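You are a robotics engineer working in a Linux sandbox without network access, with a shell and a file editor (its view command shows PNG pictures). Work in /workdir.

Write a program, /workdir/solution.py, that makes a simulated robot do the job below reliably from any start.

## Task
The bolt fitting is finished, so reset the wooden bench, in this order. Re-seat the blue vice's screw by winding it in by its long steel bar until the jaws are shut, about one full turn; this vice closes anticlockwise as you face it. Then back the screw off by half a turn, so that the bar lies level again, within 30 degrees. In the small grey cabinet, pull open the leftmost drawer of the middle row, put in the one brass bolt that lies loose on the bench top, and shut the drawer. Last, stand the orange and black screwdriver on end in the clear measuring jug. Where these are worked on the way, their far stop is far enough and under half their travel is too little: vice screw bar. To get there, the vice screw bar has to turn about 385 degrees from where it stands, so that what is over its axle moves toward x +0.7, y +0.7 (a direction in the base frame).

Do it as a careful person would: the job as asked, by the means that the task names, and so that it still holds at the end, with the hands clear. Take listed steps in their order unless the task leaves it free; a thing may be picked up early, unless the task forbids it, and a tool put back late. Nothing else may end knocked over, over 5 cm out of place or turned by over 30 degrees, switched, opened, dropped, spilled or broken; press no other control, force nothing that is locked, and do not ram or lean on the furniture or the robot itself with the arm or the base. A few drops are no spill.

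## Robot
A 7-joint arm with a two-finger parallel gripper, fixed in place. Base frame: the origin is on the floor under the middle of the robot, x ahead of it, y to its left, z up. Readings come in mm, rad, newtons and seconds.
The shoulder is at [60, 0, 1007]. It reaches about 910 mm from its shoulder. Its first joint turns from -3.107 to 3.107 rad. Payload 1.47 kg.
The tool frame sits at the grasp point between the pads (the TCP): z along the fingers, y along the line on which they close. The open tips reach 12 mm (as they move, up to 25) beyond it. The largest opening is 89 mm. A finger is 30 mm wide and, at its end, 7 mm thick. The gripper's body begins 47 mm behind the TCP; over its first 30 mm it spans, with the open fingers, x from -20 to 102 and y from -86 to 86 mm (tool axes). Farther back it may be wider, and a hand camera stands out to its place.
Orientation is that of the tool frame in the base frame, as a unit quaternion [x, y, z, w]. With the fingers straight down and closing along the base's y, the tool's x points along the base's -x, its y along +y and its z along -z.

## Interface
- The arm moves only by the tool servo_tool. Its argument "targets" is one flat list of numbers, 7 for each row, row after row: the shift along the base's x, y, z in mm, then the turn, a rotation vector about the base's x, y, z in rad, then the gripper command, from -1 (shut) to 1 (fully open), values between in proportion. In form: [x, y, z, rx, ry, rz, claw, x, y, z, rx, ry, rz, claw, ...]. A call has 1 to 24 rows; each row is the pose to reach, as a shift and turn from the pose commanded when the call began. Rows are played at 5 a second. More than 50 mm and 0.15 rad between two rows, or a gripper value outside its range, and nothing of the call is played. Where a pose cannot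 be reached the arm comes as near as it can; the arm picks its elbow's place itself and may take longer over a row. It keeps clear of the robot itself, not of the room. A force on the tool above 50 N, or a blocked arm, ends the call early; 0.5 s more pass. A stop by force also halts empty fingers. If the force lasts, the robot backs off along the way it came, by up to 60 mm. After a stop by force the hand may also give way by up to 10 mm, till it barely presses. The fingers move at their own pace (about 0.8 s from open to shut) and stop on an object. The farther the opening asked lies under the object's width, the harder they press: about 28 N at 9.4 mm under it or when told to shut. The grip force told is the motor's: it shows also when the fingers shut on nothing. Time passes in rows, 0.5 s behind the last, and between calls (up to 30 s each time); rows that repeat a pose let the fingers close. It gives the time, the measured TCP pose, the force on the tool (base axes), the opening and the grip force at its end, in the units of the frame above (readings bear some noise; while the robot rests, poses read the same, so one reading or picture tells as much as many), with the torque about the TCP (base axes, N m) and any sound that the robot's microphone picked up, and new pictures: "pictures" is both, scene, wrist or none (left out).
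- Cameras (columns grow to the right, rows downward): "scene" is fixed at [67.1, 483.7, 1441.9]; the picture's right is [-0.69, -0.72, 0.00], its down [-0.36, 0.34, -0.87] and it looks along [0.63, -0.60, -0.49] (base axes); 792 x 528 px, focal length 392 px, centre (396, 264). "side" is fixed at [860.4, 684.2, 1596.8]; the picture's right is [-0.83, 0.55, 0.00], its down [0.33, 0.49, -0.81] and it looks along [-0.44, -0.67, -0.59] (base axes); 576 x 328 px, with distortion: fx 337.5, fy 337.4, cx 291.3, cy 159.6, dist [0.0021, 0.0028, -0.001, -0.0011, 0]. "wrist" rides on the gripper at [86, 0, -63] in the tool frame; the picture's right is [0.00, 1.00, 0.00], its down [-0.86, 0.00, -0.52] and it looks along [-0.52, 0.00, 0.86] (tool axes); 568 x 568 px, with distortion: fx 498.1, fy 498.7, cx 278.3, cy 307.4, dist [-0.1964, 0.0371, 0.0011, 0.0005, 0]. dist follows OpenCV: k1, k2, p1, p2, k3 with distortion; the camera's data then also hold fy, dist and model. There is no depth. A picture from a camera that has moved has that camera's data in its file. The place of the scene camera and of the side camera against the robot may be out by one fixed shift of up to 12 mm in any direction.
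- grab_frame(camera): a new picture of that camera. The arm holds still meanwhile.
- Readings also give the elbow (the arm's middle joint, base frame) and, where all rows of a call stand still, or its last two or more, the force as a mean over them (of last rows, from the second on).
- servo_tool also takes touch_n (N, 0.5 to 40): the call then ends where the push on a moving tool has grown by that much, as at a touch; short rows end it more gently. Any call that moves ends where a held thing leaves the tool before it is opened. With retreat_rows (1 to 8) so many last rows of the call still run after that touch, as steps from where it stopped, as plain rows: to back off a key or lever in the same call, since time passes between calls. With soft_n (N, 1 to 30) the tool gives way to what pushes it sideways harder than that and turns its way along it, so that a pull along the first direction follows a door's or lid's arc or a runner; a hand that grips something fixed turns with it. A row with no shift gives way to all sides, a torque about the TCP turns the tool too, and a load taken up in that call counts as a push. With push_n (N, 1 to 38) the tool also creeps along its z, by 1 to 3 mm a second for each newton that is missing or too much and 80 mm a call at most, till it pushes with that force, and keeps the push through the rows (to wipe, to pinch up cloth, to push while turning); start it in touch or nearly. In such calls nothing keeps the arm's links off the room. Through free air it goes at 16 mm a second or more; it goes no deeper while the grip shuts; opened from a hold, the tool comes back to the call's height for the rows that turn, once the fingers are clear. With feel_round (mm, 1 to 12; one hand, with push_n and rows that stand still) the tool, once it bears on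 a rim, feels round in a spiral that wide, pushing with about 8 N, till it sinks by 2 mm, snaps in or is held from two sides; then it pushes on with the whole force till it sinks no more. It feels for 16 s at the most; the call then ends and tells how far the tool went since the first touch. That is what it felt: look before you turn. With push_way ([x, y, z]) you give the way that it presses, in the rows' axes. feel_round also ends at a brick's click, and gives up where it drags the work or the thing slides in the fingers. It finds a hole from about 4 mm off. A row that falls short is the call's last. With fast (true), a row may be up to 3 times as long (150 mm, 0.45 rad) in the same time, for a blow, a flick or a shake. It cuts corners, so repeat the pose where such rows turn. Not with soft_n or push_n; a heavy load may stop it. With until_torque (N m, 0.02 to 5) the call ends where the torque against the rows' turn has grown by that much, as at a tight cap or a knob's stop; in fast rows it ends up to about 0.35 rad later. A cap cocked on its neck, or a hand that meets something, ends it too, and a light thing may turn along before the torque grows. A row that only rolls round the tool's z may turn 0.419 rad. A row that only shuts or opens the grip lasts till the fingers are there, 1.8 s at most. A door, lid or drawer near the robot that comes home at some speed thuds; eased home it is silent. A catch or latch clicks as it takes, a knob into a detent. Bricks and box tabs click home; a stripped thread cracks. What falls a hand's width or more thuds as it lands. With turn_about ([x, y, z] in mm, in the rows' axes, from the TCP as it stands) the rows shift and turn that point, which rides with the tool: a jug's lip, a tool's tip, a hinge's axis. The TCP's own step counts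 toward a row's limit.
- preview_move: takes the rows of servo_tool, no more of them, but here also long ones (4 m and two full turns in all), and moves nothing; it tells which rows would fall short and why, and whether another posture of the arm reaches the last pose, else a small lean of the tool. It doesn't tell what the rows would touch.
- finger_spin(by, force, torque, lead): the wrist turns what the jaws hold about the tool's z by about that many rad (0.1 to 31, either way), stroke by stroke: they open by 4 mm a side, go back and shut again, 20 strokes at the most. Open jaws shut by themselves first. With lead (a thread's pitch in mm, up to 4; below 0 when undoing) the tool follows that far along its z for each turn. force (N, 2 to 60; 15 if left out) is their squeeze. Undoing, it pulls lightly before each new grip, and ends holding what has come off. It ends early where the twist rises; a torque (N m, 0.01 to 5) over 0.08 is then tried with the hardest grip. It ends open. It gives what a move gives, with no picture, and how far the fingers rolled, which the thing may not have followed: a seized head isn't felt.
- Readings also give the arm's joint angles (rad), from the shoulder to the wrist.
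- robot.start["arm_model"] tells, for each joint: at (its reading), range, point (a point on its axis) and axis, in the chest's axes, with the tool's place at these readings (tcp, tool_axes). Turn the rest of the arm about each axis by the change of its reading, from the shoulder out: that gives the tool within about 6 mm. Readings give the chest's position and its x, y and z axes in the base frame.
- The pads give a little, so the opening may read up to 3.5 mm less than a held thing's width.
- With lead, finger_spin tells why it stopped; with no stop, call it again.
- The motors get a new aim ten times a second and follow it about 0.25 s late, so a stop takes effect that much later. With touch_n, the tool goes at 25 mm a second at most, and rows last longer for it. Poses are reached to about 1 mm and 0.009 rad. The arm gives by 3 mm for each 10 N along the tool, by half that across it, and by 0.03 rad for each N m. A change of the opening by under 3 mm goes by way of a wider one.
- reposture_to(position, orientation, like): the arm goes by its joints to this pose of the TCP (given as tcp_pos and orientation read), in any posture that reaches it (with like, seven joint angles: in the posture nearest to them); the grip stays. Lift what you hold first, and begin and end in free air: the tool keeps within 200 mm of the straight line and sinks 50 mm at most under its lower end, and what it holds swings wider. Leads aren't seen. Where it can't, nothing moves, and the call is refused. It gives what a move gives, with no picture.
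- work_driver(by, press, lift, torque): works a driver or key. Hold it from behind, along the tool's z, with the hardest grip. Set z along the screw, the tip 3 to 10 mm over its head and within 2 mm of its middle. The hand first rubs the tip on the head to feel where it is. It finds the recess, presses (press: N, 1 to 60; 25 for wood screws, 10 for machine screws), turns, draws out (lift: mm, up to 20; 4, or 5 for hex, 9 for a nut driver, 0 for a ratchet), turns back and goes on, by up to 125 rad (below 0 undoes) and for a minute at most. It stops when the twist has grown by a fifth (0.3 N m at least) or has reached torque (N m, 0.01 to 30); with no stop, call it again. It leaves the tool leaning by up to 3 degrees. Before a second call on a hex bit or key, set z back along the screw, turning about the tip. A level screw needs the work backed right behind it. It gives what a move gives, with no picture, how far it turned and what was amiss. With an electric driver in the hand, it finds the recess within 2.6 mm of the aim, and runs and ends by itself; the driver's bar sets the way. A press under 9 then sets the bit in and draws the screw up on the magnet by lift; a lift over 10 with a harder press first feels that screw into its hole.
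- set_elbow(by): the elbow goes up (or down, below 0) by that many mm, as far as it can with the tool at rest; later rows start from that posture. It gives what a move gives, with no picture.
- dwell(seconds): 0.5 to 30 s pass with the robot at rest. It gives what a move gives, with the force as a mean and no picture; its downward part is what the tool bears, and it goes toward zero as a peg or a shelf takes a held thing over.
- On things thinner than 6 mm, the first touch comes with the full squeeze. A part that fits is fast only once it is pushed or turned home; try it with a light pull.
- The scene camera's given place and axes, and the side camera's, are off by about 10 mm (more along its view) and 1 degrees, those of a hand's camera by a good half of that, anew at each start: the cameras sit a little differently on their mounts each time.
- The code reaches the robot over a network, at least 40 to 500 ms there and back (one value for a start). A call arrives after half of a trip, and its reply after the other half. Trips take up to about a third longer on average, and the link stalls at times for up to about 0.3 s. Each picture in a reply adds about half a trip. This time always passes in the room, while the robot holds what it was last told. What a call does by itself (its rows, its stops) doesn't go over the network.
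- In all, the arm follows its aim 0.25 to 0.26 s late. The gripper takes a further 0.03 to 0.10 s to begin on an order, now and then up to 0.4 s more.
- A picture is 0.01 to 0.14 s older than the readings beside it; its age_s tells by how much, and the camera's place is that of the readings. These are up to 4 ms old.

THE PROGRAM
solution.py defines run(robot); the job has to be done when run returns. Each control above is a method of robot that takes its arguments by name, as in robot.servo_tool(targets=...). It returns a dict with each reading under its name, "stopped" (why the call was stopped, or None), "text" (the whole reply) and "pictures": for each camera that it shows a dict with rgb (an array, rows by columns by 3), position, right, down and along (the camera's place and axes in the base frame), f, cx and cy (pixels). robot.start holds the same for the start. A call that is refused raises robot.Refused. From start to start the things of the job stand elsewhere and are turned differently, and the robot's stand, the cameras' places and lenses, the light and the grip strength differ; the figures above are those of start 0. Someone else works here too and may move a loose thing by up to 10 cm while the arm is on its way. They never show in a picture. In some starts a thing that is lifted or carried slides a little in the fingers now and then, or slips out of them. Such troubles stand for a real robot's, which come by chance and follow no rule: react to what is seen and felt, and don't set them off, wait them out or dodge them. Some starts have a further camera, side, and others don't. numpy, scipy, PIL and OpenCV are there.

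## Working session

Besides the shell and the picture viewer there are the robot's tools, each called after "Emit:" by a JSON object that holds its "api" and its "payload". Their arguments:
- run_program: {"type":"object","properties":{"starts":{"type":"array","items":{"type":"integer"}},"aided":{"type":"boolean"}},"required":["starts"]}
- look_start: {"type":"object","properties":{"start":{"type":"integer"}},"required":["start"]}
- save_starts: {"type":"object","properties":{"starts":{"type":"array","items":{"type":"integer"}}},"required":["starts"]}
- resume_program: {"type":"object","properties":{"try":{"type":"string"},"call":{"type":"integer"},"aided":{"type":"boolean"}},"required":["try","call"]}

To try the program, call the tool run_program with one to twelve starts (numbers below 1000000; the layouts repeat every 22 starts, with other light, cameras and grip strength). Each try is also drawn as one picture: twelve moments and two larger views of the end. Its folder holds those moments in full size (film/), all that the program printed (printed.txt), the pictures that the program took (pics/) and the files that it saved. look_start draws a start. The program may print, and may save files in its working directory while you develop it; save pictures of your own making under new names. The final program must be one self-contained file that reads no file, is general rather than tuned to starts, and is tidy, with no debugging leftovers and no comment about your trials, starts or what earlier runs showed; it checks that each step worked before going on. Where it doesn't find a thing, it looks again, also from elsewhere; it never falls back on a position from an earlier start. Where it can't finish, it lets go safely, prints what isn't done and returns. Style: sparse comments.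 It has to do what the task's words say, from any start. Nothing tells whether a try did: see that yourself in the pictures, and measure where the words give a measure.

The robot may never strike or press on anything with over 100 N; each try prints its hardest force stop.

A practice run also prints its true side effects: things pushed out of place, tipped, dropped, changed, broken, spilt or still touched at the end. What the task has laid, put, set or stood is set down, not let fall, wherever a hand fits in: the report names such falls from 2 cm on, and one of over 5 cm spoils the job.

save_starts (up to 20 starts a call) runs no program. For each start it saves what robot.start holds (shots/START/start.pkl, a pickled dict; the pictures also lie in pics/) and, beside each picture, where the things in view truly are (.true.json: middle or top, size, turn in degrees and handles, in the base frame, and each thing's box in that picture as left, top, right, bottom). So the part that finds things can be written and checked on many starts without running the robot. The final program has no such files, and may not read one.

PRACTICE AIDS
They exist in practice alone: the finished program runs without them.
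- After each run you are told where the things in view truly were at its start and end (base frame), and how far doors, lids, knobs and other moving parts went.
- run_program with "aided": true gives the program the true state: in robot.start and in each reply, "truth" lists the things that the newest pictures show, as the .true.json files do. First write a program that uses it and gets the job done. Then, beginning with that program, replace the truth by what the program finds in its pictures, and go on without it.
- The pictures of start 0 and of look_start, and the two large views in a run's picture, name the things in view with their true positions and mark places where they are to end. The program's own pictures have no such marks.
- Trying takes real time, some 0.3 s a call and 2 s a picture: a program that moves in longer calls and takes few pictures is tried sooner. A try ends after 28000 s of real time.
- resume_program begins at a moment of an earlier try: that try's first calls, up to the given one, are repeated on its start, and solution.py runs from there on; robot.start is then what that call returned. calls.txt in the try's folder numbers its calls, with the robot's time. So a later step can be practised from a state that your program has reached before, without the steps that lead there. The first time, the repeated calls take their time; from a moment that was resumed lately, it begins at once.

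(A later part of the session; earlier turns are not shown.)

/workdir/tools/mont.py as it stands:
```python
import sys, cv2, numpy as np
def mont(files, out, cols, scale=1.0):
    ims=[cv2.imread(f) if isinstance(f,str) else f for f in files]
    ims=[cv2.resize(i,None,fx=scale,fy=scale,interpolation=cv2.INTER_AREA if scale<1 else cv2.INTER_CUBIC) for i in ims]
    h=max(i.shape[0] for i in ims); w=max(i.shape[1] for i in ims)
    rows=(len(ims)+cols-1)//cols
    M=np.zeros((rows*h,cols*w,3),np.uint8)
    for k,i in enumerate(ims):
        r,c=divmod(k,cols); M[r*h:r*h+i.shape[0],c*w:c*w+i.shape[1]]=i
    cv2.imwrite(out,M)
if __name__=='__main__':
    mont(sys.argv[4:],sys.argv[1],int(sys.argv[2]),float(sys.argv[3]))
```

View /workdir/view/m1.png

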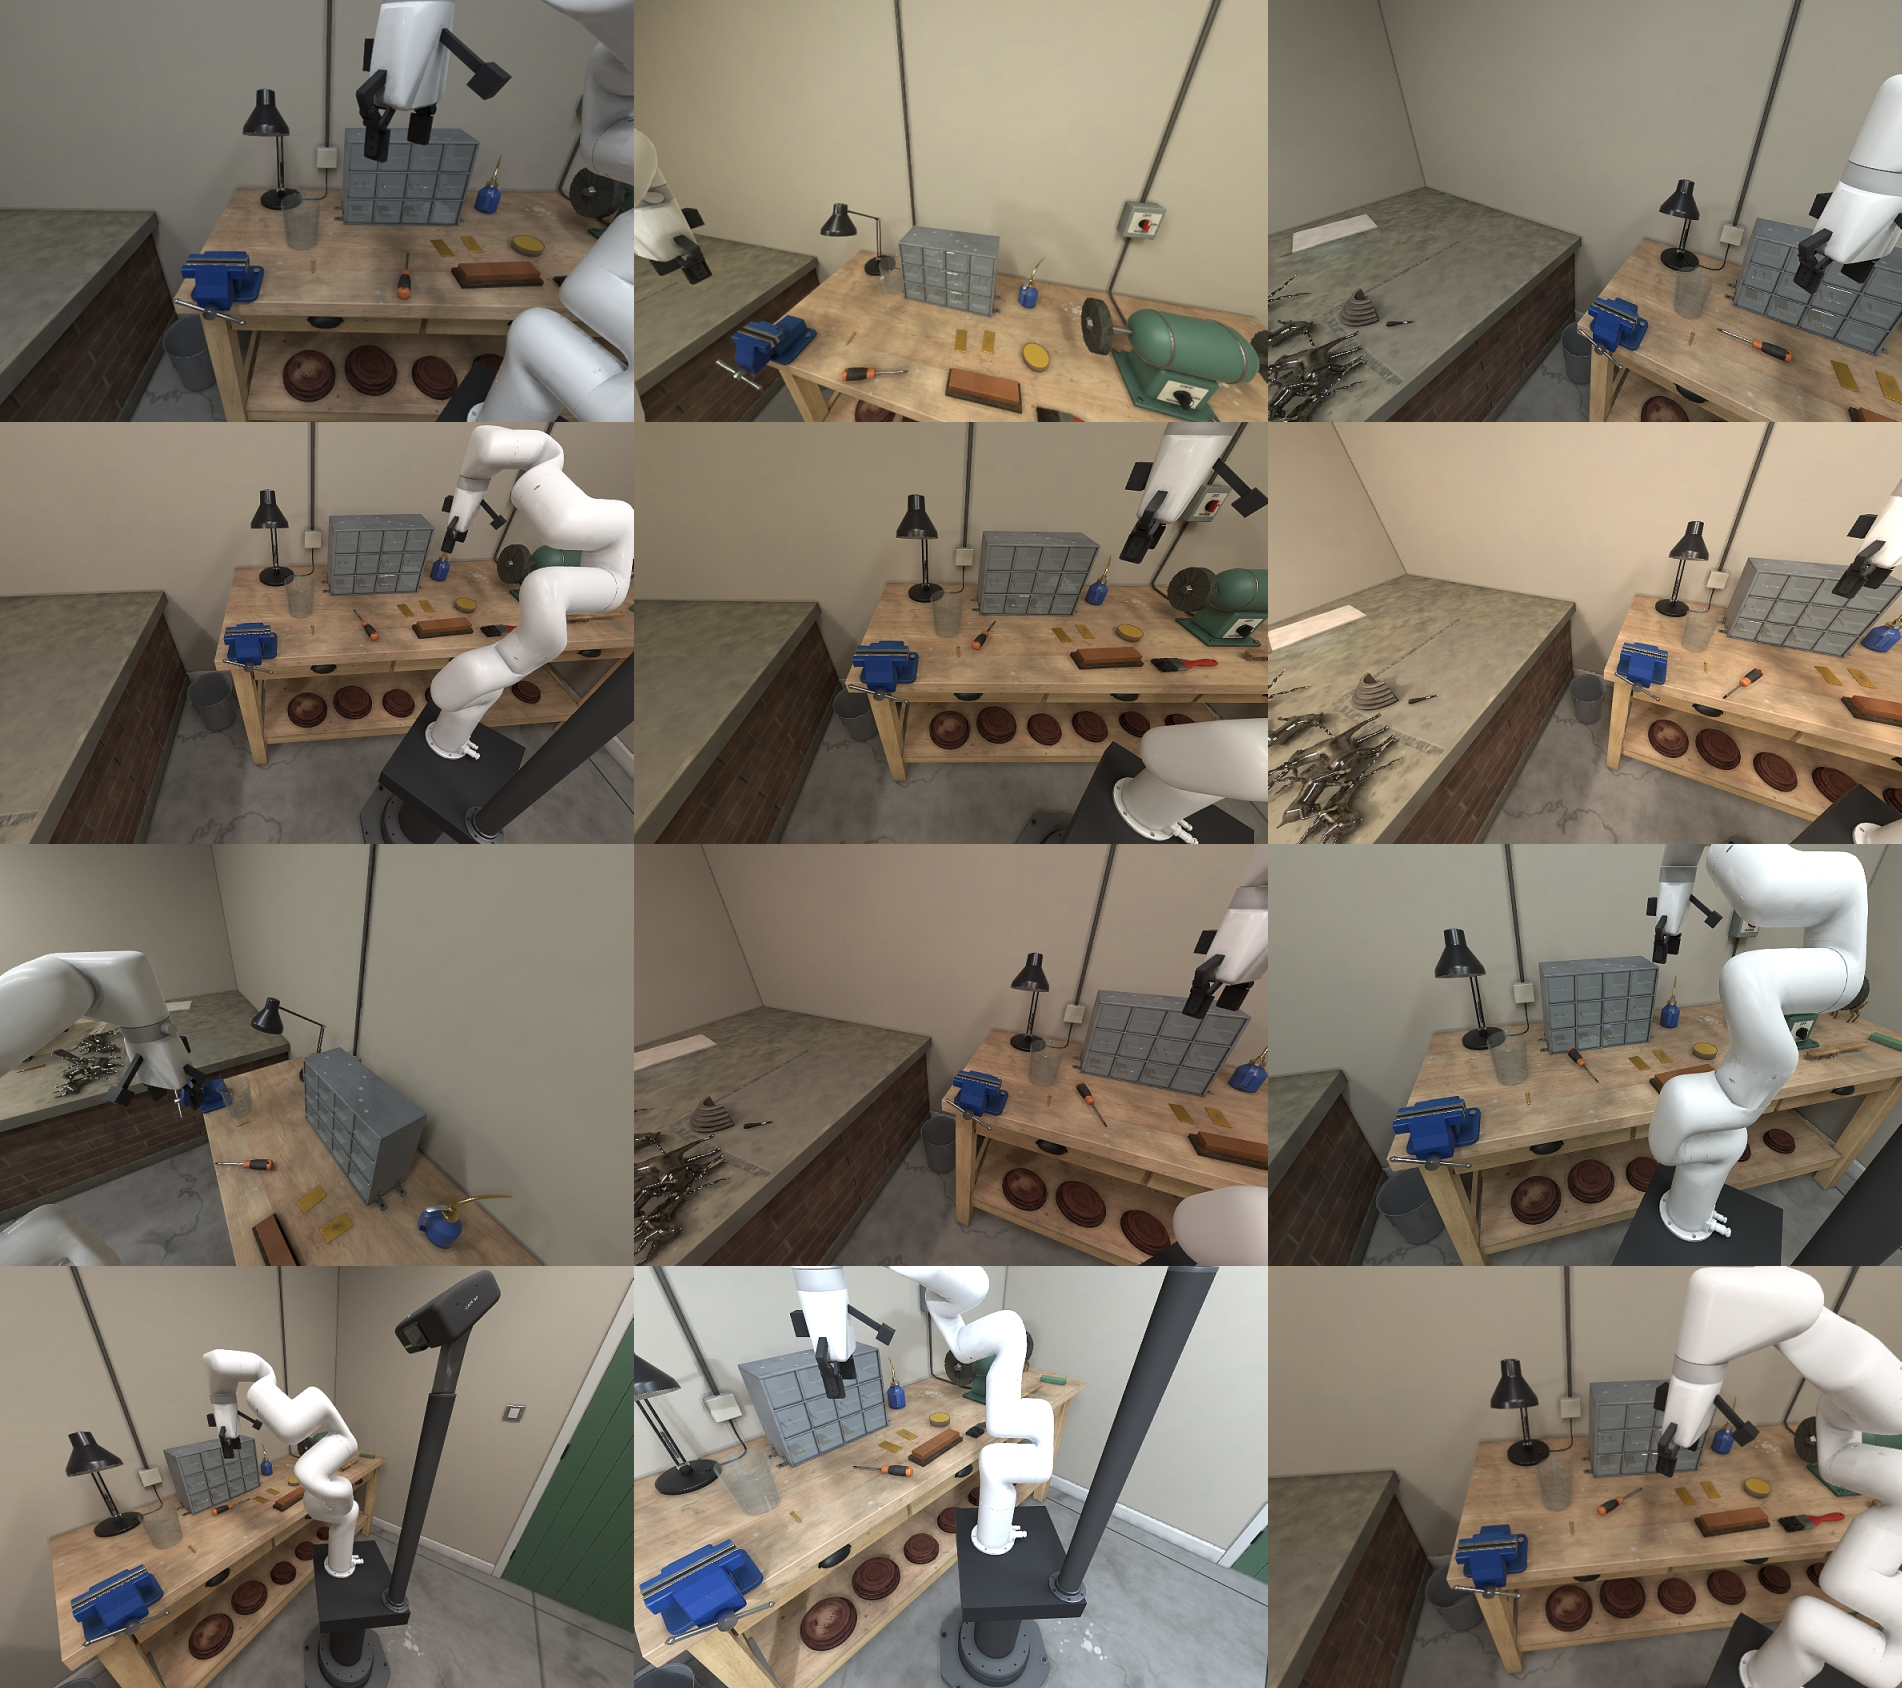

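```bash
cd /workdir; cat > tools/summ.py <<'E'
import pickle, json, glob, numpy as np
for i in range(40):
    s=pickle.load(open(f'shots/{i}/start.pkl','rb'))
    th={}
    for f in glob.glob(f'shots/{i}/pics/*.true.json'):
        for t in json.load(open(f))['things']: th[t['name']]=t
    v=th['vice screw bar']; a=np.array(v['axis'][:2]); a/=np.linalg.norm(a); p=np.array(v['pivot'][:2]); l=np.array([-a[1],a[0]])
    ang=np.degrees(np.arctan2(a[1],a[0]))
    def B(x): d=np.array(x[:2])-p; return '(%4d,%4d)'%(d@a,d@l)
    o='%2d ang %4d piv %s rob %s'%(i,round(ang),p,B([0,0]))
    for n,k in (('middle left small parts cabinet drawer','drw'),('brass bolt','bolt'),('cross screwdriver','sd'),('measuring jug','jug')):
        if n in th:
            t=th[n]; o+=' %s %s'%(k,B(t['handles'][0] if k=='drw' else t['centre']))
            if 'yaw' in t: o+=' %4d'%((t['yaw']-ang+180)%360-180)
    print(o, len(s['pictures']))
E
python3 tools/summ.py
```

```text
 0 ang  -45 piv [613. 292.] rob (-226,-639) drw ( 422,-374) bolt ( 197,-219)    0 sd ( 168,-477)  -16 jug ( 337,-179)    0 3
 1 ang    0 piv [328. 240.] rob (-328,-240) drw ( 422,-375) bolt ( 196,-220)    0 sd ( 113,-383)  -70 jug ( 469,-247)  179 3
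 2 ang  -45 piv [613. 292.] rob (-226,-639) drw ( 422,-374) bolt ( 197,-219)    0 sd ( 276,-386)   87 jug ( 337,-179)    0 3
 3 ang  -45 piv [649. 257.] rob (-277,-640) drw ( 422,-374) bolt ( 196,-220)    0 sd ( 215,-424)   13 jug ( 337,-180)    0 3
 4 ang  -45 piv [684. 292.] rob (-277,-690) drw ( 422,-374) bolt ( 197,-219)    0 sd ( 294,-327)  -30 jug ( 337,-180)    0 3
 5 ang  -45 piv [613. 292.] rob (-226,-639) drw ( 422,-374) bolt ( 197,-219)    0 sd ( 142,-326)  141 jug ( 337,-179)    0 3
 6 ang  -45 piv [684. 292.] rob (-277,-690) drw ( 422,-374) bolt ( 197,-219)    0 sd ( 148,-410)  147 jug ( 222,-137)   -1 3
 7 ang  -45 piv [613. 221.] rob (-277,-589) drw ( 422,-374) bolt ( 196,-219)    0 sd ( 229,-353) -157 jug ( 337,-178)    0 3
 8 ang  -45 piv [578. 256.] rob (-227,-589) drw ( 422,-374) bolt ( 196,-219)    0 sd ( 318,-420) -165 jug ( 336,-179)    0 3
 9 ang  -45 piv [649. 257.] rob (-277,-640) drw ( 422,-374) bolt ( 196,-220)    0 sd ( 352,-482)  -92 jug ( 337,-180)    0 3
10 ang  -45 piv [613. 292.] rob (-226,-639) drw ( 422,-374) bolt ( 197,-219)    0 sd ( 195,-505)   30 jug ( 337,-179)    0 3
11 ang  -45 piv [684. 292.] rob (-277,-690) drw ( 422,-374) bolt ( 197,-219)    0 sd ( 298,-395)  -57 jug ( 337,-180)    0 3
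12 ang  -45 piv [613. 292.] rob (-226,-639) drw ( 422,-374) bolt ( 197,-219)    0 sd ( 287,-406)  -27 jug ( 337,-179)    0 3
13 ang  -45 piv [613. 292.] rob (-226,-639) drw ( 422,-374) bolt ( 197,-219)    0 sd ( 196,-427)  148 jug ( 337,-179)    0 3
14 ang  -45 piv [578. 327.] rob (-177,-639) drw ( 422,-374) bolt ( 196,-219)    0 sd ( 335,-285)  177 jug ( 336,-179)    0 3
15 ang  -45 piv [684. 292.] rob (-277,-690) drw ( 422,-374) bolt ( 197,-219)    0 sd ( 223,-507)  -28 jug ( 337,-180)    0 3
16 ang  -45 piv [578. 327.] rob (-177,-639) drw ( 422,-374) bolt ( 196,-219)    0 sd ( 198,-458)   20 jug ( 336,-179)    0 3
17 ang  -90 piv [ 640. -178.] rob (-178,-640) drw ( 422,-375) bolt ( 196,-220)    0 sd ( 145,-488)  -46 jug ( 337,-180)    0 3
18 ang  -45 piv [649. 257.] rob (-277,-640) drw ( 422,-374) bolt ( 196,-220)    0 sd ( 305,-345)  168 jug ( 337,-180)    0 3
19 ang  -45 piv [578. 327.] rob (-177,-639) drw ( 422,-374) bolt ( 196,-219)    0 sd ( 305,-458) -123 jug ( 336,-179)    0 3
20 ang    0 piv [178. 690.] rob (-178,-690) drw ( 422,-374) bolt ( 196,-220)    0 sd ( 164,-361)   46 jug ( 337,-180)    0 3
21 ang  -45 piv [649. 257.] rob (-277,-640) drw ( 422,-374) bolt ( 196,-220)    0 sd ( 291,-510) -162 jug ( 337,-180)    0 3
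22 ang  -45 piv [613. 292.] rob (-226,-639) drw ( 422,-374) bolt ( 197,-219)    0 sd ( 168,-477)  -16 jug ( 337,-179)    0 3
23 ang    0 piv [328. 240.] rob (-328,-240) drw ( 422,-374) bolt ( 196,-220)    0 sd ( 113,-383)  -70 jug ( 469,-247)  179 3
24 ang  -45 piv [613. 292.] rob (-226,-639) drw ( 422,-374) bolt ( 197,-219)    0 sd ( 276,-386)   87 jug ( 337,-179)    0 3
25 ang  -45 piv [649. 256.] rob (-277,-639) drw ( 422,-374) bolt ( 195,-219)    0 sd ( 214,-424)   13 jug ( 336,-179)    0 3
26 ang  -45 piv [684. 292.] rob (-277,-690) drw ( 422,-374) bolt ( 197,-219)    0 sd ( 294,-327)  -30 jug ( 337,-180)    0 3
27 ang  -45 piv [613. 292.] rob (-226,-639) drw ( 422,-374) bolt ( 197,-219)    0 sd ( 142,-326)  141 jug ( 337,-179)    0 3
28 ang  -45 piv [684. 292.] rob (-277,-690) drw ( 422,-374) bolt ( 197,-219)    0 sd ( 148,-410)  147 jug ( 222,-137)   -1 3
29 ang  -45 piv [613. 221.] rob (-277,-589) drw ( 422,-374) bolt ( 196,-219)    0 sd ( 229,-353) -157 jug ( 337,-178)    0 3
30 ang  -45 piv [578. 256.] rob (-227,-589) drw ( 422,-374) bolt ( 196,-219)    0 sd ( 318,-420) -165 jug ( 336,-179)    0 3
31 ang  -45 piv [649. 257.] rob (-277,-640) drw ( 422,-374) bolt ( 196,-220)    0 sd ( 352,-482)  -92 jug ( 337,-180)    0 3
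32 ang  -45 piv [613. 292.] rob (-226,-639) drw ( 422,-374) bolt ( 197,-219)    0 sd ( 195,-505)   30 jug ( 337,-179)    0 3
33 ang  -45 piv [684. 292.] rob (-277,-690) drw ( 422,-374) bolt ( 197,-219)    0 sd ( 298,-395)  -57 jug ( 337,-180)    0 3
34 ang  -45 piv [613. 292.] rob (-226,-639) drw ( 422,-374) bolt ( 197,-219)    0 sd ( 287,-406)  -27 jug ( 337,-179)    0 3
35 ang  -45 piv [613. 292.] rob (-226,-639) drw ( 422,-374) bolt ( 197,-219)    0 sd ( 196,-427)  148 jug ( 337,-179)    0 3
36 ang  -45 piv [578. 327.] rob (-177,-639) drw ( 422,-374) bolt ( 501,-584)   -2 sd ( 335,-285)  177 jug ( 337,-180)    0 3
37 ang  -45 piv [684. 292.] rob (-277,-690) drw ( 422,-374) bolt ( 197,-219)    0 sd ( 223,-507)  -28 jug ( 337,-180)    0 3
38 ang  -45 piv [578. 327.] rob (-177,-639) drw ( 422,-374) bolt ( 196,-219)    0 sd ( 198,-458)   20 jug ( 336,-179)    0 3
39 ang  -90 piv [ 640. -178.] rob (-178,-640) drw ( 422,-375) bolt ( 196,-220)    0 sd ( 145,-488)  -46 jug ( 337,-180)    0 3
```

```bash
cd /workdir; python3 - <<'E'
import json,glob
names={}
for f in glob.glob('shots/*/pics/*.true.json'):
    th=json.load(open(f))['things']
    st=f.split('/')[1]
    s=[t for t in json.load(open(f'shots/{st}/pics/000_scene.true.json'))['things']+json.load(open(f'shots/{st}/pics/000_side.true.json'))['things'] if t['name']=='vice screw bar'][0]
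    import numpy as np
    a=np.array(s['axis'][:2]); a/=np.linalg.norm(a); p=np.array(s['pivot'][:2]); l=np.array([-a[1],a[0]])
    for t in th:
        c=t.get('centre',t.get('top')); d=np.array(c[:2])-p
        names.setdefault(t['name'],set()).add((int(round(d@a/4)*4),int(round(d@l/4)*4),c[2],str(t.get('size'))))
for n,v in sorted(names.items()):
    if 'screwdriver' in n: continue
    print(n,list(v)[:3])
E
python3 tools/mont.py view/m1.png 3 0.8 $(for i in 1 17 20; do echo shots/$i/pics/000_scene.png shots/$i/pics/000_side.png shots/$i/pics/000_wrist.png; done)
```

```text
blank brass plaque [(300, -620, 841.0, '[85.0, 40.0, 3.0]')]
brass bolt [(504, -460, 953.0, '[49.0, 10.0, 11.0]'), (196, -220, 844.0, '[49.0, 10.0, 11.0]'), (500, -556, 953.0, '[49.0, 10.0, 11.0]')]
measuring jug [(468, -248, 914.0, '[173.0, 120.0, 145.0]'), (224, -136, 912.0, '[173.0, 120.0, 145.0]'), (336, -180, 912.0, '[173.0, 120.0, 145.0]')]
middle left small parts cabinet drawer [(504, -376, 977.0, 'None'), (508, -376, 977.0, 'None')]
middle left small parts cabinet drawer inside [(504, -376, 949.0, '[83.0, 145.0]'), (508, -376, 949.0, '[83.0, 145.0]')]
middle right small parts cabinet drawer [(504, -664, 977.0, 'None')]
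middle second small parts cabinet drawer [(504, -472, 977.0, 'None')]
middle third small parts cabinet drawer [(508, -568, 977.0, 'None'), (504, -568, 977.0, 'None')]
orange oilstone [(160, -720, 859.0, '[70.0, 220.0, 38.0]')]
tarnished brass plaque [(324, -720, 841.0, '[85.0, 40.0, 3.0]')]
top left small parts cabinet drawer [(504, -376, 1074.0, 'None'), (508, -376, 1074.0, 'None')]
top right small parts cabinet drawer [(504, -664, 1074.0, 'None'), (508, -664, 1074.0, 'None'), (508, -668, 1074.0, 'None')]
top second small parts cabinet drawer [(508, -472, 1074.0, 'None'), (504, -472, 1074.0, 'None')]
top third small parts cabinet drawer [(504, -568, 1074.0, 'None'), (508, -568, 1074.0, 'None')]
vice jaw [(56, 0, 910.0, 'None'), (60, 0, 910.0, 'None')]
vice screw bar [(-16, 0, 886.0, 'None')]
```

View /workdir/view/m1.png

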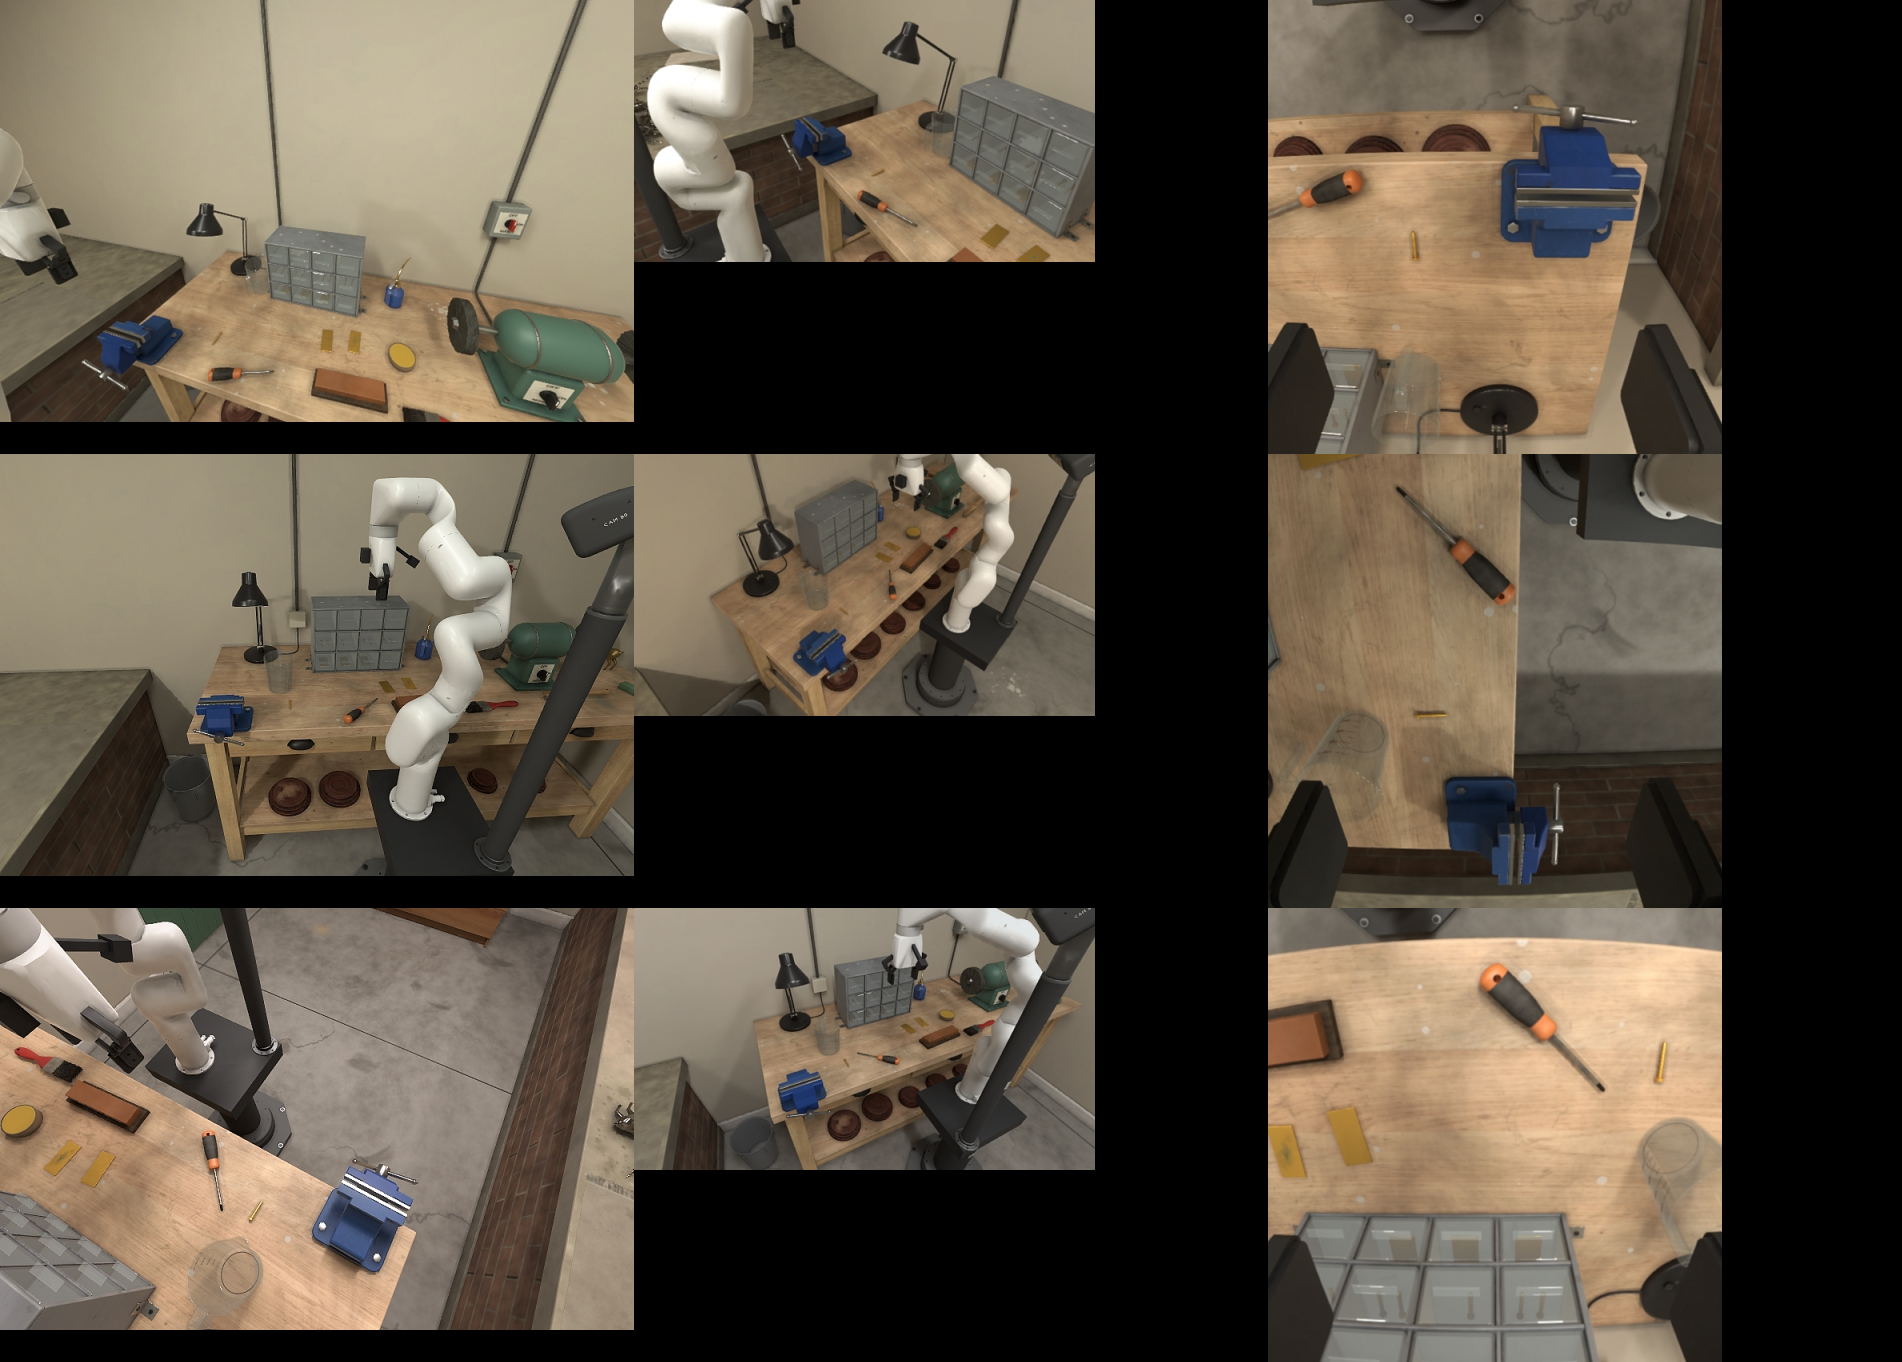

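```bash
cd /workdir; cat > tools/base.py <<'E'
import numpy as np, cv2, pickle
from scipy.spatial.transform import Rotation as Rot
UP=np.array([0,0,1.])
def unit(v): v=np.asarray(v,float); return v/np.linalg.norm(v)
def frame(z,x):
    z=unit(z); x=np.asarray(x,float); x=unit(x-z*(x@z)); return np.column_stack([x,np.cross(z,x),z])
class Arm:
    def __init__(s,robot):
        s.r=robot; s.last=robot.start; s.claw=float(np.clip(s.last['width']/44.5-1,-1,1)); s.log=[]
    @property
    def p(s): return np.array(s.last['tcp_pos'],float)
    @property
    def R(s): return Rot.from_quat(s.last['orientation']).as_matrix()
    def show(s,tag=''):
        l=s.last; print(tag,'t',l['clock'],'p',l['tcp_pos'],'F',l['ft_force'],'T',l['torque'],'w',l['width'],'g',l['gripper_force'],'q',l['joint angles'],'STOP' if l['stopped'] else '',l['stopped'] or '')
    def path(s,poses,claw=None,**kw):
        if claw is not None: s.claw=claw
        for k in range(0,len(poses),24):
            p0,R0=s.p,s.R; rows=[]
            for p,R in poses[k:k+24]:
                rows+=list(p-p0)+list(Rot.from_matrix(R@R0.T).as_rotvec())+[s.claw]
            s.last=s.r.servo_tool(targets=[float(x) for x in rows],**kw)
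            if s.last['stopped']: break
        return s.last
    def go(s,p,R=None,claw=None,step=40,turn=0.12,**kw):
        p=np.asarray(p,float); R=s.R if R is None else R; p0,R0=s.p,s.R
        w=Rot.from_matrix(R@R0.T).as_rotvec()
        n=int(max(1,np.ceil(np.linalg.norm(p-p0)/step),np.ceil(np.linalg.norm(w)/turn)))
        return s.path([(p0+(p-p0)*k/n,Rot.from_rotvec(w*k/n).as_matrix()@R0) for k in range(1,n+1)],claw,**kw)
    def grip(s,claw): return s.path([(s.p,s.R)],claw)
    def snap(s,tag,cam='wrist'):
        r=s.r.grab_frame(camera=cam); pic=r['pictures'][cam]
        s.log.append((tag,pic,s.p,s.R,s.last['width'])); pickle.dump(s.log,open('log.pkl','wb')); return pic
CAMP=np.array([86,0,-63.]); CAMZ=unit([-0.5167,0,0.8562]); CAMD=unit([-0.8562,0,-0.5167])
def look_pose(eye,target,down):
    z=unit(np.asarray(target)-eye); d=np.asarray(down,float); d=unit(d-z*(d@z))
    R=np.column_stack([np.cross(d,z),d,z])@np.column_stack([[0,1,0],CAMD,CAMZ]).T
    return eye-R@CAMP,R
def bench(robot):
    th={t['name']:t for t in robot.start['truth']}
    v=th['vice screw bar']; a=unit(v['axis']); l=np.cross(UP,a); o=np.array(v['pivot'],float); o[2]=0
    return th,a,l,(lambda x,y,z:o+a*x+l*y+UP*z)
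E
cat tools/base.py > solution.py; cat >> solution.py <<'E'
def run(robot):
    A=Arm(robot); th,a,l,B=bench(robot)
    print([m for m in dir(robot) if not m.startswith('_')])
    for tag,eye,tg,dn in [('top',B(200,-330,1380),B(260,-330,840),a),
        ('jug',B(280,-179,1280),B(321,-179,840),a),
        ('bolt',B(180,-219,1130),B(197,-219,840),a),
        ('drw',B(190,-374,1170),B(430,-374,990),-UP),
        ('drw2',B(280,-374,1100),B(430,-374,990),-UP),
        ('x',B(100,-374,1250),B(430,-374,990),-UP),
        ('vicetop',B(-40,0,1200),B(0,0,886),a),
        ('vicefront',B(-250,0,1050),B(-16,0,886),-UP),
        ('vicefront2',B(-250,0,886),B(-16,0,886),-UP),
        ]:
        p,R=look_pose(eye,tg,dn)
        if tag in('drw','drw2','x','vicefront','vicefront2'):
            p,R=look_pose(eye,tg,-np.array(dn)) if False else (p,R)
        print(tag,np.round(p),np.round(R[:,2],2),np.round(R[:,0],2))
        A.go(p,R); A.show(tag); A.snap(tag)
        if tag in('top','vicetop'): A.snap(tag,'scene'); A.snap(tag,'side')
        if tag=='bolt': A.go(A.p+UP*150); break
    print(A.last['text'])
E
python3 - <<'E'
import sys; sys.path.insert(0,'/workdir/tools')
from base import *
a=np.array([1,0,0.])
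for eye,tg,dn in [([200,0,1380],[260,0,840],a),([190,0,1170],[430,0,990],-UP),([190,0,1170],[430,0,990],UP)]:
    p,R=look_pose(np.array(eye,float),np.array(tg,float),dn); print(p.round(),R[:,2].round(2),R[:,0].round(2))
E
```

```text
[ 252.    0. 1287.] [-0.42  0.   -0.91] [-0.91  0.    0.42]
[ 244.    0. 1078.] [ 0.99  0.   -0.1 ] [0.1  0.   0.99]
[ 293.    0. 1144.] [ 0.37  0.   -0.93] [-0.93  0.   -0.37]
```

```bash
cd /workdir; cat tools/base.py > solution.py; cat >> solution.py <<'E'
def run(robot):
    A=Arm(robot); th,a,l,B=bench(robot)
    print([m for m in dir(robot) if not m.startswith('_')])
    print(A.last['text'])
    for tag,eye,tg,dn in [('top',B(160,-330,1380),B(260,-330,840),a),
        ('jug',B(250,-179,1280),B(321,-179,840),a),
        ('bolt',B(140,-219,1130),B(197,-219,840),a),
        ('drw',B(190,-374,1170),B(430,-374,990),UP),
        ('drw2',B(260,-374,1100),B(430,-374,990),UP),
        ('x',B(100,-374,1250),B(430,-374,990),UP),
        ('vicetop',B(-80,0,1200),B(0,0,886),a),
        ('vicefront',B(-200,0,1100),B(-16,0,886),UP),
        ('vicefront2',B(-250,0,950),B(-16,0,886),UP),
        ]:
        p,R=look_pose(eye,tg,dn)
        A.go(p,R); A.show(tag); A.snap(tag)
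        if tag in('top','vicefront2'): A.snap(tag,'scene'); A.snap(tag,'side')
    print(A.last['text'])
    print(A.last.keys())
    print(robot.preview_move(targets=[0,0,100,0,0,0,1, 600,0,100,0,0,0,1]))
E
```

```text
(no output)
```

Emit:
{"api": "run_program", "payload": {"starts": [0], "aided": true}}

```text
start 0: the program ran to its end; ended at 26 s after 23 calls; force stops 0; side effects: none; picture: runs/003_start0/film.png
truly, at the start (base frame, mm): vice screw bar middle [602.0, 303.0, 886.0], turned to 385.0 degrees (shut 0.0, open 200.0); middle left small parts cabinet drawer middle [706.0, -330.0, 977.0], slid to 0.0 (shut 0.0, open 125.0); brass bolt middle [597.0, -3.0, 844.0], turned -45.0 degrees; middle left small parts cabinet drawer inside top [707.0, -331.0, 949.0], turned -135.0 degrees; cross screwdriver middle [395.0, -165.0, 855.0], turned -61.0 degrees; measuring jug middle [725.0, -74.0, 912.0], turned -45.0 degrees
truly, at the end (base frame, mm): vice screw bar middle [602.0, 303.0, 886.0], turned to 385.0 degrees (shut 0.0, open 200.0); middle left small parts cabinet drawer middle [706.0, -330.0, 977.0], slid to 0.0 (shut 0.0, open 125.0); brass bolt middle [597.0, -3.0, 844.0], turned -45.0 degrees; cross screwdriver middle [395.0, -165.0, 855.0], turned -61.0 degrees; measuring jug middle [725.0, -74.0, 912.0], turned -45.0 degrees; vice jaw middle [655.0, 250.0, 910.0], slid to 6.4 (shut 0.0, open 80.0)
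truly, parts that move: vice screw bar turns from 0 (shut) to 200 (open) degrees: 385 at the start, 385 to 385 on the way, 385 at the end; middle left small parts cabinet drawer slides from 0 (shut) to 125 (open) mm: 0 at the start, 0 to 0 on the way, 0 at the end; vice jaw slides from 0 (shut) to 80 (open) mm: 6.4 at the start, 6.4 to 6.4 on the way, 6.4 at the end; top left small parts cabinet drawer slides from 0 (shut) to 125 (open) mm: 0 at the start, 0 to 0 on the way, 0 at the end; left finishing bench drawer slides from 0 (shut) to 425 (open) mm: 0 at the start, 0 to 0 on the way, 0 at the end; bottom left small parts cabinet drawer slides from 0 (shut) to 125 (open) mm: 0 at the start, 0 to 0 on the way, 0 at the end; top second small parts cabinet drawer slides from 0 (shut) to 125 (open) mm: 0 at the start, 0 to 0 on the way, 0 at the end; middle second small parts cabinet drawer slides from 0 (shut) to 125 (open) mm: 0 at the start, 0 to 0 on the way, 0 at the end
23.2] F [0.2, 0.0, -0.8] T [0.0, -0.01, 0.0] w 88.5 g 0.1 q [0.463, 0.85, -0.583, 0.346, 0.702, 2.1, -2.002]  
vicefront t 21.8 p [537.7, 364.3, 1052.9] F [0.6, -0.5, -0.1] T [0.01, -0.01, 0.01] w 88.5 g 0.1 q [1.258, 0.557, -0.822, 1.222, 0.236, 1.477, -1.845]  
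vicefront2 t 24.1 p [511.1, 394.7, 964.1] F [-0.7, 0.7, -0.1] T [-0.06, -0.06, 0.0] w 88.5 g 0.1 q [1.677, 0.775, -1.011, 1.491, -0.134, 1.206, -1.485]  
clock: 24.1
tcp_pos: [511.1, 394.7, 964.1]
orientation: [0.357, 0.858, -0.142, 0.342]
ft_force: [-0.7, 0.7, -0.1]
torque: [-0.06, -0.06, 0.0]
width: 88.5
gripper_force: 0.1
joint angles: [1.677, 0.775, -1.011, 1.491, -0.134, 1.206, -1.485]
elbow: [77.2, 226.1, 1196.6]
joints allow a turn about the tool's z of: [5.236, -1.745]
chest position: [0.2, 0.2, 1007.2]
chest axes: [[1.0, 0.0, 0.0001], [0.0, 1.0, -0.0001], [-0.0001, 0.0001, 1.0]]
dict_keys(['stopped', 'text', 'clock', 'tcp_pos', 'orientation', 'ft_force', 'torque', 'width', 'gripper_force', 'joint angles', 'elbow', "joints allow a turn about the tool's z of", 'chest position', 'chest axes', 'truth', 'pictures'])
{'stopped': None, 'text': 'would fall short: row 2 (row 2: the arm is stretched; short by 483.0 mm and 0.0 rad; no clear posture reaches the last pose from here)', 'would fall short': 'row 2 (row 2: the arm is stretched; short by 483.0 mm and 0.0 rad; no clear posture reaches the last pose from here)', 'truth': [{'name': 'vice screw bar', 'centre': [602.0, 303.0, 886.0], 'handles': [[601.0, 305.0, 886.0]], 'moves': 'turns', 'axis': [0.71, -0.71, 0.0], 'pivot': [613.0, 292.0, 886.0], 'now': 385.0, 'shut_open': [0.0, 200.0]}, {'name': 'middle left small parts cabinet drawer', 'centre': [706.0, -330.0, 977.0], 'handles': [[647.0, -272.0, 994.0]], 'moves': 'slides', 'axis': [-0.71, 0.71, 0.0], 'now': 0.0, 'shut_open': [0.0, 125.0]}, {'name': 'brass bolt', 'centre': [597.0, -3.0, 844.0], 'size': [49.0, 10.0, 11.0], 'yaw': -45.0, 'tilt': 3, 'foot_top_z': [837.0, 851.0]}, {'name': 'cross screwdriver', 'centre': [395.0, -165.0, 855.0], 'size': [204.0, 34.0, 31.0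], 'yaw': -61.0, 'tilt': 0, 'foot_top_z': [840.0, 871.0], 'handles': [[368.0, -115.0, 855.0]]}, {'name': 'measuring jug', 'centre': [725.0, -74.0, 912.0], 'size': [173.0, 120.0, 145.0], 'yaw': -45.0, 'tilt': 0, 'foot_top_z': [840.0, 985.0], 'handles': [[781.0, -131.0, 920.0]]}, {'name': 'vice jaw', 'centre': [655.0, 250.0, 910.0], 'moves': 'slides', 'axis': [-0.71, 0.71, 0.0], 'now': 6.4, 'shut_open': [0.0, 80.0]}], 'pictures': {}}
```

```bash
cd /workdir; ls runs/003_start0 runs/003_start0/pics | head -60 | tr '\n' ' '; cut -c1-220 runs/003_start0/printed.txt | sed -n '1p;13,22p'; cat runs/003_start0/calls.txt | head -5; python3 tools/mont.py view/m1.png 3 1 $(ls runs/003_start0/pics/*wrist.png | tail -9)
```

```text
runs/003_start0: calls.txt film film.png log.pkl pics printed.txt solution.py  runs/003_start0/pics: 000_scene.json 000_scene.png 000_side.json 000_side.png 000_wrist.json 000_wrist.png 002_wrist.json 002_wrist.png 003_scene.json 003_scene.png 004_side.json 004_side.png 006_wrist.json 006_wrist.png 008_wrist.json 008_wrist.png 011_wrist.json 011_wrist.png 013_wrist.json 013_wrist.png 016_wrist.json 016_wrist.png 018_wrist.json 018_wrist.png 021_wrist.json 021_wrist.png 023_wrist.json 023_wrist.png 024_scene.json 024_scene.png 025_side.json 025_side.png ['Refused', 'start']
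top t 2.4 p [445.7, -14.2, 1291.8] F [-0.2, -0.1, 0.1] T [-0.01, -0.02, -0.02] w 88.5 g 0.1 q [0.07, 0.49, -0.84, 0.314, 0.716, 2.613, -2.801]  
jug t 4.8 p [448.8, -14.1, 1290.3] F [1.0, 0.3, 0.7] T [-0.01, -0.04, 0.0] w 88.5 g 0.0 q [0.098, 0.478, -0.831, 0.354, 0.675, 2.59, -2.81]  
bolt t 7.8 p [598.3, -2.2, 1040.9] F [-0.6, 0.2, 0.0] T [-0.02, 0.01, 0.02] w 88.5 g 0.1 q [0.475, 0.656, -0.986, 1.14, 0.675, 1.918, -2.712]  
drw t 10.7 p [555.5, -178.7, 1142.7] F [-0.7, 0.3, -0.5] T [0.01, 0.02, -0.02] w 88.5 g 0.1 q [1.557, 0.283, -2.007, 1.768, 0.138, 1.129, -2.813]  
drw2 t 12.5 p [608.0, -234.2, 1081.5] F [-0.2, 0.2, 0.5] T [-0.05, 0.04, -0.03] w 88.5 g 0.0 q [0.81, 0.25, -1.278, 1.761, 0.099, 0.887, -2.812]  
x t 14.9 p [491.1, -113.6, 1224.0] F [-1.3, -0.7, 0.4] T [0.04, 0.03, 0.01] w 88.5 g 0.1 q [0.92, -0.426, -0.745, 1.665, -0.59, 1.562, -2.224]  
vicetop t 18.8 p [592.3, 258.3, 1123.2] F [0.2, 0.0, -0.8] T [0.0, -0.01, 0.0] w 88.5 g 0.1 q [0.463, 0.85, -0.583, 0.346, 0.702, 2.1, -2.002]  
vicefront t 21.8 p [537.7, 364.3, 1052.9] F [0.6, -0.5, -0.1] T [0.01, -0.01, 0.01] w 88.5 g 0.1 q [1.258, 0.557, -0.822, 1.222, 0.236, 1.477, -1.845]  
vicefront2 t 24.1 p [511.1, 394.7, 964.1] F [-0.7, 0.7, -0.1] T [-0.06, -0.06, 0.0] w 88.5 g 0.1 q [1.677, 0.775, -1.011, 1.491, -0.134, 1.206, -1.485]  
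clock: 24.1
1 2.4 s servo_tool
2 2.7 s grab_frame
3 3.1 s grab_frame
4 3.6 s grab_frame
5 4.8 s servo_tool
```

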